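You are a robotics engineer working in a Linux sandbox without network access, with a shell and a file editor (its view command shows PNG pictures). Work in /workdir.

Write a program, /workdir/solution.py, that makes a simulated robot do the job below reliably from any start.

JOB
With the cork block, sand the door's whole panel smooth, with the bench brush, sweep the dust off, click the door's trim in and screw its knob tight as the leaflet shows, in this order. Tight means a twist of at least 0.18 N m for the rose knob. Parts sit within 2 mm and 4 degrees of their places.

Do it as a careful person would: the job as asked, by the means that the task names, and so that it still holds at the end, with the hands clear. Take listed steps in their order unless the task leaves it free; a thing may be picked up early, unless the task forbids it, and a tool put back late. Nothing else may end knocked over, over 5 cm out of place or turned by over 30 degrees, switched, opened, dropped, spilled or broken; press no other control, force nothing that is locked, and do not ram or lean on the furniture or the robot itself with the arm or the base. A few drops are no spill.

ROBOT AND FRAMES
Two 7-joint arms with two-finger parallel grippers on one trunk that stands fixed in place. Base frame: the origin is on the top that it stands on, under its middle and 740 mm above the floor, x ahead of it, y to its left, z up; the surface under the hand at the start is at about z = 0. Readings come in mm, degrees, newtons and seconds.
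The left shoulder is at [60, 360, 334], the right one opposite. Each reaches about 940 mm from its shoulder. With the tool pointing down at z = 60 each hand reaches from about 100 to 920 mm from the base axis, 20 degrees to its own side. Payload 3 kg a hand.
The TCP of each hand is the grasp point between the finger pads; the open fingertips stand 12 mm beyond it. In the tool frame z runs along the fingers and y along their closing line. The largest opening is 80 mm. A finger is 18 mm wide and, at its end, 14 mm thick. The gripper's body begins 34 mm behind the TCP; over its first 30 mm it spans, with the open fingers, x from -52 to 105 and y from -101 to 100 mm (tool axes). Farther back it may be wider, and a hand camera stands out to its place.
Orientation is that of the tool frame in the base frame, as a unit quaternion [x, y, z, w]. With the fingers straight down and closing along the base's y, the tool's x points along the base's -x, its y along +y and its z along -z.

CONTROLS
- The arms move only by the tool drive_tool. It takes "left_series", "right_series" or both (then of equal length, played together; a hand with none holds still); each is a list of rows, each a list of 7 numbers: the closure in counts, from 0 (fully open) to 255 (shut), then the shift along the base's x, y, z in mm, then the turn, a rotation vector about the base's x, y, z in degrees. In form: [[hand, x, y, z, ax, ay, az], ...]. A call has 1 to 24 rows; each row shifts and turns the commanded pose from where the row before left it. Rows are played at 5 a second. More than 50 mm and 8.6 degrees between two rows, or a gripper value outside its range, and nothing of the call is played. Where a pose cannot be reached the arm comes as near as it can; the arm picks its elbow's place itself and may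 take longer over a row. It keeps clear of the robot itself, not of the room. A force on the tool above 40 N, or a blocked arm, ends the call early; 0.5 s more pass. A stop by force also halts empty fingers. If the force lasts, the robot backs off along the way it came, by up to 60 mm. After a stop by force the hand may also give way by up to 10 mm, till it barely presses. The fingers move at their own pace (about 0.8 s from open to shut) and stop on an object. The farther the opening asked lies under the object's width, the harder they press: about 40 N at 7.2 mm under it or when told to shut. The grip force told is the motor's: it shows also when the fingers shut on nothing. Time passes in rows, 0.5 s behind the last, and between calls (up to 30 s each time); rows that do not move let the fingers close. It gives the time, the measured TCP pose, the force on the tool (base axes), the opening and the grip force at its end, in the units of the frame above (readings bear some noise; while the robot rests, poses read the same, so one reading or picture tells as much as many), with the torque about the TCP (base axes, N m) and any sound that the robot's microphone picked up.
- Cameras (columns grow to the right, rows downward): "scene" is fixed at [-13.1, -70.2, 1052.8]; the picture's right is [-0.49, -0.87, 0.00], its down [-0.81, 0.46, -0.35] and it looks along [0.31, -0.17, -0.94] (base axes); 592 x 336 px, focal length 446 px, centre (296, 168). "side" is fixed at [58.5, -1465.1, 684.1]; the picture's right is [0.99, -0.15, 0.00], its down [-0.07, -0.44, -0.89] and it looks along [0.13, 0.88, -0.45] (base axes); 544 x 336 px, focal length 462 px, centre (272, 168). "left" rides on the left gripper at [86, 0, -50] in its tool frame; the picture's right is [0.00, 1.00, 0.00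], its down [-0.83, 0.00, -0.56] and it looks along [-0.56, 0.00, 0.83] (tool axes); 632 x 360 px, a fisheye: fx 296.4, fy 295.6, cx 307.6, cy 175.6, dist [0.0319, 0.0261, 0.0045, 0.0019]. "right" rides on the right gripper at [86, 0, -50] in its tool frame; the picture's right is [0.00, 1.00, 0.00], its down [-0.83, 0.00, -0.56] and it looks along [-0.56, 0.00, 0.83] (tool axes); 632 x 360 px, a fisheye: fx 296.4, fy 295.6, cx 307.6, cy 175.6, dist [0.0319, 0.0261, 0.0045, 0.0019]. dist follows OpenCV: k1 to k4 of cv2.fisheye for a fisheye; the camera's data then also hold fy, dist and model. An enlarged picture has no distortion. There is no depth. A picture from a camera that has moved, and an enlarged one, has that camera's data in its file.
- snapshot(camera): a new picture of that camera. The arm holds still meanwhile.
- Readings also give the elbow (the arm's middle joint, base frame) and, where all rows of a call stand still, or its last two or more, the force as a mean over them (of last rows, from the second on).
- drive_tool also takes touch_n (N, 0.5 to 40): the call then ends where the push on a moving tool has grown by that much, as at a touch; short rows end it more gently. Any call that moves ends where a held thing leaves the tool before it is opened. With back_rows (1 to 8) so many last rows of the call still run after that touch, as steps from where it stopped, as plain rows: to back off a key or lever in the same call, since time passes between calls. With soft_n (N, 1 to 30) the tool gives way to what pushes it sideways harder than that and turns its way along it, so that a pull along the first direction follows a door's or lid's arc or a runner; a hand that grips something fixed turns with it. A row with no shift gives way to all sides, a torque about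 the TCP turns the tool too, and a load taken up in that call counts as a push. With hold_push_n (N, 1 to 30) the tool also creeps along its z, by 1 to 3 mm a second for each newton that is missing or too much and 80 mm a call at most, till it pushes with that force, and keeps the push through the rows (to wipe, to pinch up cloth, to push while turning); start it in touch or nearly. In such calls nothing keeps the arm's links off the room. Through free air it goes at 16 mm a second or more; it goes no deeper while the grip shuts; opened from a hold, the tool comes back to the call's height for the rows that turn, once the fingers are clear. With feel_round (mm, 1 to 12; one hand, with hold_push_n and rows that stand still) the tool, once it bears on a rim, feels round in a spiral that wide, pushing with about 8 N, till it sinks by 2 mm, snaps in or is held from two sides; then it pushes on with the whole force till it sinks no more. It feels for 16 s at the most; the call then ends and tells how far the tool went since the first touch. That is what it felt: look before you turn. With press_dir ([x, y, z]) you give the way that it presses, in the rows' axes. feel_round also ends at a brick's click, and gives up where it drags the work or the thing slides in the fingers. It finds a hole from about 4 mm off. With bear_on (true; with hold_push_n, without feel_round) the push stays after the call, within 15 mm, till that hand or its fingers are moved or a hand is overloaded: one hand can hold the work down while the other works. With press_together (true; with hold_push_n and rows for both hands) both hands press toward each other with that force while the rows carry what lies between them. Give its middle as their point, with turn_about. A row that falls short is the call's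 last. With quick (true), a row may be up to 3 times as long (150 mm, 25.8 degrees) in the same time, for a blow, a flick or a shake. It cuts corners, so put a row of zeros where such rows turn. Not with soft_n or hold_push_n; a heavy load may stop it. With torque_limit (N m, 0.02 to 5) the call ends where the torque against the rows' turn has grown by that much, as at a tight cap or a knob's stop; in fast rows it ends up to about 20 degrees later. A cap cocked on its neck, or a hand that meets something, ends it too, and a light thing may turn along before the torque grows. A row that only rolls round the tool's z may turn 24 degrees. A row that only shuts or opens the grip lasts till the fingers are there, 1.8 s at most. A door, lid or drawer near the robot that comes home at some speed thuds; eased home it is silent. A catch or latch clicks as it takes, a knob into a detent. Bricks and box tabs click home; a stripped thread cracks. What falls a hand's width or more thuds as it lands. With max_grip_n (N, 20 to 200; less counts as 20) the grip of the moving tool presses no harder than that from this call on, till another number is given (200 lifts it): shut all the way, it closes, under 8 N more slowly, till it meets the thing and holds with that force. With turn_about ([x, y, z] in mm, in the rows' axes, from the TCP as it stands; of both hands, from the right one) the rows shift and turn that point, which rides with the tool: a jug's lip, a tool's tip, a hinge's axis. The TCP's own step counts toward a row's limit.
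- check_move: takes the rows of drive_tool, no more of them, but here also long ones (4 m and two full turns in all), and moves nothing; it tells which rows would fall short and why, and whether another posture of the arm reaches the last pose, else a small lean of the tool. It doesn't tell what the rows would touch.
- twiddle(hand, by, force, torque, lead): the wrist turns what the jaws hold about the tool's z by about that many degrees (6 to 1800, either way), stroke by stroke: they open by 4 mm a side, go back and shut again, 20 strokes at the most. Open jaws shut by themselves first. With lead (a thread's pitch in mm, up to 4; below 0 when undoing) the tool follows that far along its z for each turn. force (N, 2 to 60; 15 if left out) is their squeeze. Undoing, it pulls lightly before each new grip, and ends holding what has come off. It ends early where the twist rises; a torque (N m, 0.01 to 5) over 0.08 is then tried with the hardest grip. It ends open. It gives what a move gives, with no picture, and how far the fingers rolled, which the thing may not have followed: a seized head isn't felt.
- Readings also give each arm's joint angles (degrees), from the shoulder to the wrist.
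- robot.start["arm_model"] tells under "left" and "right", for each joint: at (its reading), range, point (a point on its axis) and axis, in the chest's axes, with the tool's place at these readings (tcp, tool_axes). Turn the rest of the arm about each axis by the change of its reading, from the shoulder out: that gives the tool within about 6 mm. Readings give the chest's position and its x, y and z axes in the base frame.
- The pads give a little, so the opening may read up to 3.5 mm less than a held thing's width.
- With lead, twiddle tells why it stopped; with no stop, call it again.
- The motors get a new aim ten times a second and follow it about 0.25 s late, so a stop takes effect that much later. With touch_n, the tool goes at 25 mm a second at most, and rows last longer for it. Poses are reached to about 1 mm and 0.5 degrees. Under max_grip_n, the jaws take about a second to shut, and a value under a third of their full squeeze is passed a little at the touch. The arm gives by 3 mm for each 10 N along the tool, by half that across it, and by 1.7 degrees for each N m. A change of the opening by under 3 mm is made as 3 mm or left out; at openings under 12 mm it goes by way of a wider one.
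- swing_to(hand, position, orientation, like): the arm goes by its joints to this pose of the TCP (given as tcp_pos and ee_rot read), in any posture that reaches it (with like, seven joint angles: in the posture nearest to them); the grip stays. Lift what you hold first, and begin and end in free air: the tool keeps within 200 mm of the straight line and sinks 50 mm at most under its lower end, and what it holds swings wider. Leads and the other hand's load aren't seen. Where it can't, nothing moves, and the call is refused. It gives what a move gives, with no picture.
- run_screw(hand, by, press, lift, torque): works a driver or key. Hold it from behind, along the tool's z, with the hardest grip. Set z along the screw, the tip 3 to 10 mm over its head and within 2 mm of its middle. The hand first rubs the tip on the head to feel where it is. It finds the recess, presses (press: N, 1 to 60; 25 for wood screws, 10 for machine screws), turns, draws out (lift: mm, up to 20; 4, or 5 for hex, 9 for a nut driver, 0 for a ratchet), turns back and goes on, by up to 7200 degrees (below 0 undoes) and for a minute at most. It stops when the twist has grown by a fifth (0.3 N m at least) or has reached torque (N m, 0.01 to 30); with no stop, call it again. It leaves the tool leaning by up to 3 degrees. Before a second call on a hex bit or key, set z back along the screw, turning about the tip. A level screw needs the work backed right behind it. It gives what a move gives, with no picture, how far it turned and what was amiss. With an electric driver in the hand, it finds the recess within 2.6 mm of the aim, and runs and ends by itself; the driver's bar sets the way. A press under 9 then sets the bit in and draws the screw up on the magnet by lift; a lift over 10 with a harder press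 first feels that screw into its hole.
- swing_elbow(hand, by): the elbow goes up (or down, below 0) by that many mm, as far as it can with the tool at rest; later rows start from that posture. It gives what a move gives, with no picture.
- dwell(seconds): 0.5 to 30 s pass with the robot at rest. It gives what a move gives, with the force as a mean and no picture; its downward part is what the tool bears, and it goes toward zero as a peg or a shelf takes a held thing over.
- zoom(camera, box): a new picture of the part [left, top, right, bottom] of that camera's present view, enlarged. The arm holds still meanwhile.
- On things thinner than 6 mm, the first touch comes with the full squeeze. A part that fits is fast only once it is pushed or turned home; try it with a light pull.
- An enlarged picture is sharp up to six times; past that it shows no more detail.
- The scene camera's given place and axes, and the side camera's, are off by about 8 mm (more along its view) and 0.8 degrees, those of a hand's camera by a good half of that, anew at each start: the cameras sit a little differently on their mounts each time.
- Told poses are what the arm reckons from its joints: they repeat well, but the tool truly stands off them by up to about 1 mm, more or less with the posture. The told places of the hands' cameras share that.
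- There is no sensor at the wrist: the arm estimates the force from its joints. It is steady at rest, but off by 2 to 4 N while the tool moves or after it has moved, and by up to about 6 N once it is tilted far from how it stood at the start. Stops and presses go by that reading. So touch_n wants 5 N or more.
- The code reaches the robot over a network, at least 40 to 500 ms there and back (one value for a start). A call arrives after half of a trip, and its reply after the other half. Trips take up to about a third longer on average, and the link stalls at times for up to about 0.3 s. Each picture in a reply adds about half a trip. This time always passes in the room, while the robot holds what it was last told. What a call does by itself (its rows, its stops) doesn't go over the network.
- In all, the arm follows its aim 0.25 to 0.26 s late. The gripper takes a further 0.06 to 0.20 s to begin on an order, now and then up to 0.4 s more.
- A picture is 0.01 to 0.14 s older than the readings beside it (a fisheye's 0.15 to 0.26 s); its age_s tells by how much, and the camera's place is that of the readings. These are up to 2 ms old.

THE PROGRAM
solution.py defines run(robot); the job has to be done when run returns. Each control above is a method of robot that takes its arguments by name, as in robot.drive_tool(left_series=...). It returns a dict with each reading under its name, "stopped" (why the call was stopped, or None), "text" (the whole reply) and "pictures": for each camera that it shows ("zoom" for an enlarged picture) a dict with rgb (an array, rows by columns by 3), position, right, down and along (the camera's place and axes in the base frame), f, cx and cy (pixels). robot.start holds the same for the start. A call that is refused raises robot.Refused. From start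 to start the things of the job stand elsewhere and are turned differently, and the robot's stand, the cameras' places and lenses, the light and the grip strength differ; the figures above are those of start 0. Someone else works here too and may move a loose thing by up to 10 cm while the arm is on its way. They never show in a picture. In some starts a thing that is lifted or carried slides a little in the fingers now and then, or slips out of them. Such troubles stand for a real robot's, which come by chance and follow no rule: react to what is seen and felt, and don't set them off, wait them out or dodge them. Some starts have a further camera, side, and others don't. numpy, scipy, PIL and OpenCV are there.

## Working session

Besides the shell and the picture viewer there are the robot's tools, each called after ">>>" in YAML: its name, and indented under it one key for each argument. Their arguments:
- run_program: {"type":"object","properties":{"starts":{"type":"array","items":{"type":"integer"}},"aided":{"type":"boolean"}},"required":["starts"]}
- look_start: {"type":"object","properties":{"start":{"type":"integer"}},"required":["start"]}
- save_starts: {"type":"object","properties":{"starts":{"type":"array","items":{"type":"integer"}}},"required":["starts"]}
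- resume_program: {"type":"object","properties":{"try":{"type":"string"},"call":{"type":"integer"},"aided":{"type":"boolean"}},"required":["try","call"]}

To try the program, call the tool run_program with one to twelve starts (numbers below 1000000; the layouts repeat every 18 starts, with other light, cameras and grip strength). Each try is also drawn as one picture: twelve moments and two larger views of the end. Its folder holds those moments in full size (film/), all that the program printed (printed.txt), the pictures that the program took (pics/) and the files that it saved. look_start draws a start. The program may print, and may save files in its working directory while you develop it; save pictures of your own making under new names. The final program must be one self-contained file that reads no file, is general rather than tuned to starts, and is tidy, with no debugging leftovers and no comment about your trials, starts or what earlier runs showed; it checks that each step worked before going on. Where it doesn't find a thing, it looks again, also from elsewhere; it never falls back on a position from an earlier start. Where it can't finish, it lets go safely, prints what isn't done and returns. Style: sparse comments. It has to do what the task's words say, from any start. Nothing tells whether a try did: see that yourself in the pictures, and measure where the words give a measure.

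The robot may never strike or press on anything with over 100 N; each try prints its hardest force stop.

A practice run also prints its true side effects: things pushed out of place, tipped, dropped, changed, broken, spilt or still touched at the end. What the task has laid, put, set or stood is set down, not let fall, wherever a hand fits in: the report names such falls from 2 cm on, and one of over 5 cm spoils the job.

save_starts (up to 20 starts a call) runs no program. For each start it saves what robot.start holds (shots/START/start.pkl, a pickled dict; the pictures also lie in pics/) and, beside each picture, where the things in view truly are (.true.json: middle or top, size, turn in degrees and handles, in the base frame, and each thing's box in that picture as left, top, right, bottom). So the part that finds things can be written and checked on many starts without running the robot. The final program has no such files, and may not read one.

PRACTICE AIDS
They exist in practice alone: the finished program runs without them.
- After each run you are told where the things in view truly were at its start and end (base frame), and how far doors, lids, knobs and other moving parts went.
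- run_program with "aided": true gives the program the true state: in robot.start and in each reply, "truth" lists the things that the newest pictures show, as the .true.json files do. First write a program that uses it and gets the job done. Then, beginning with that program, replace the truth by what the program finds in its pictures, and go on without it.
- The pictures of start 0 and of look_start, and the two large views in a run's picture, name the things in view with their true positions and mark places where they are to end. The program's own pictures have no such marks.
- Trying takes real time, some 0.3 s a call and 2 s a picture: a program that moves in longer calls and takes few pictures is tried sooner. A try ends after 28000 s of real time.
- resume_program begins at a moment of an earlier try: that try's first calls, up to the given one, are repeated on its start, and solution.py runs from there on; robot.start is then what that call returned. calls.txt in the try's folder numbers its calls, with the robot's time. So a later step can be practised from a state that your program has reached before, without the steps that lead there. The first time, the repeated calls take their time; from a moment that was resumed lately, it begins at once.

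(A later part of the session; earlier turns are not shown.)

View /workdir/dev/m1.png

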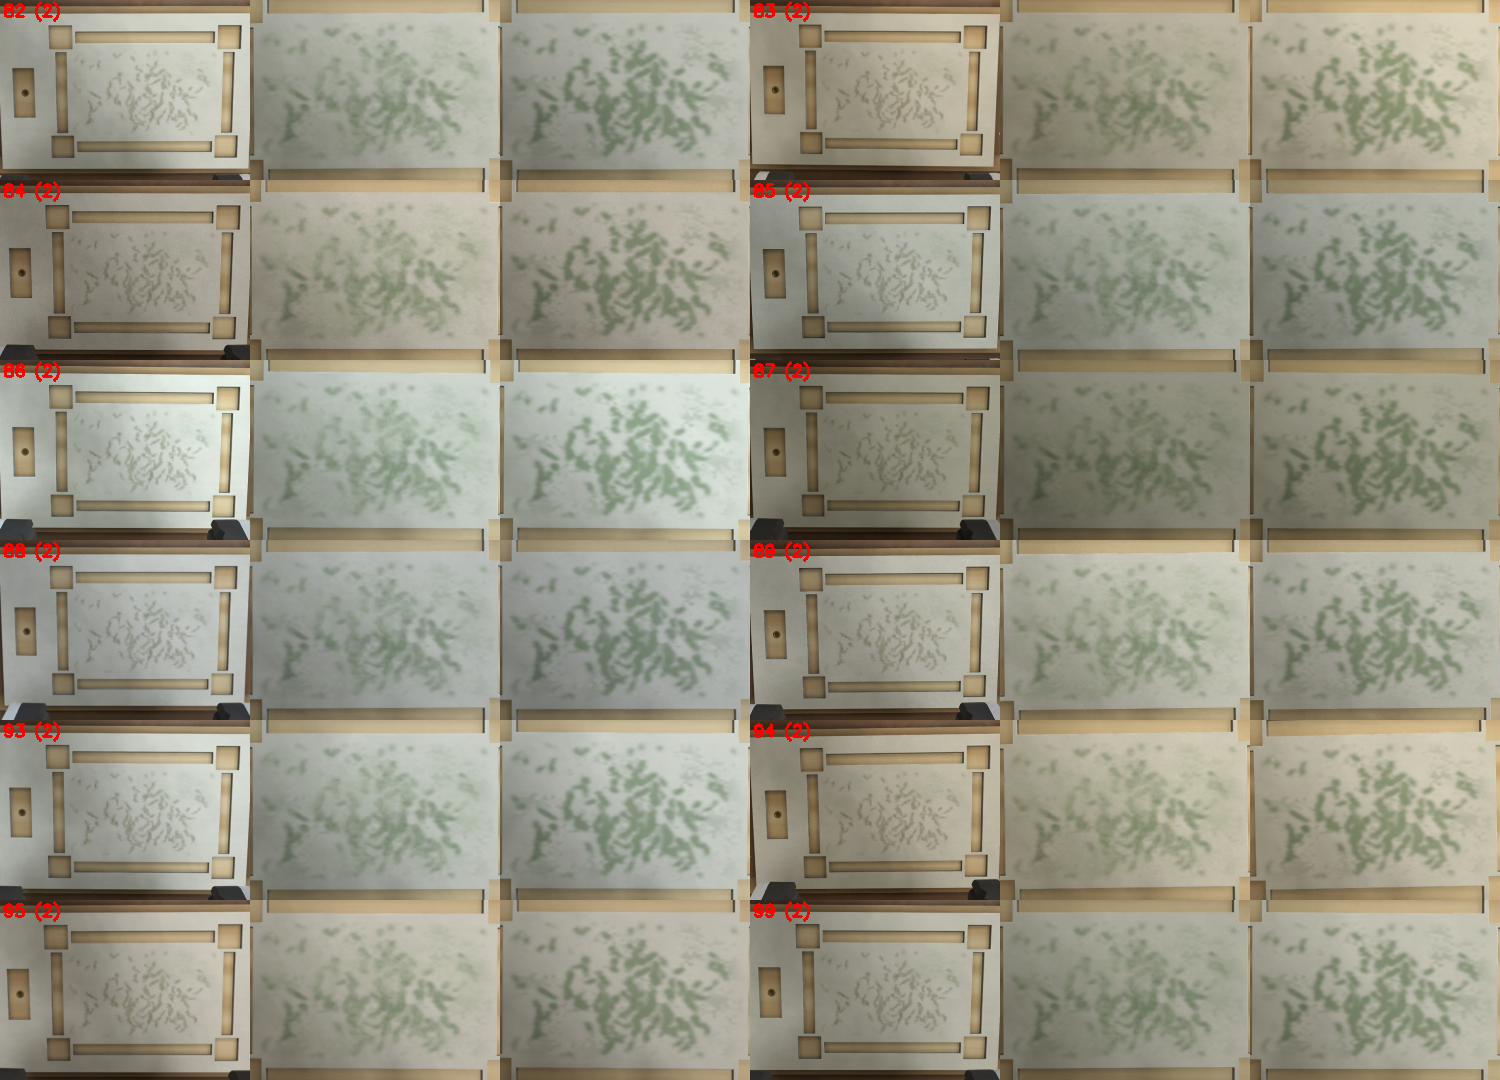

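```bash
cd /workdir && cmp solution.py runs/068_start99/solution.py && echo same && grep -nE "open\(|pickle|truth|imwrite" solution.py; wc -l solution.py
```

```text
same
1408 solution.py
```

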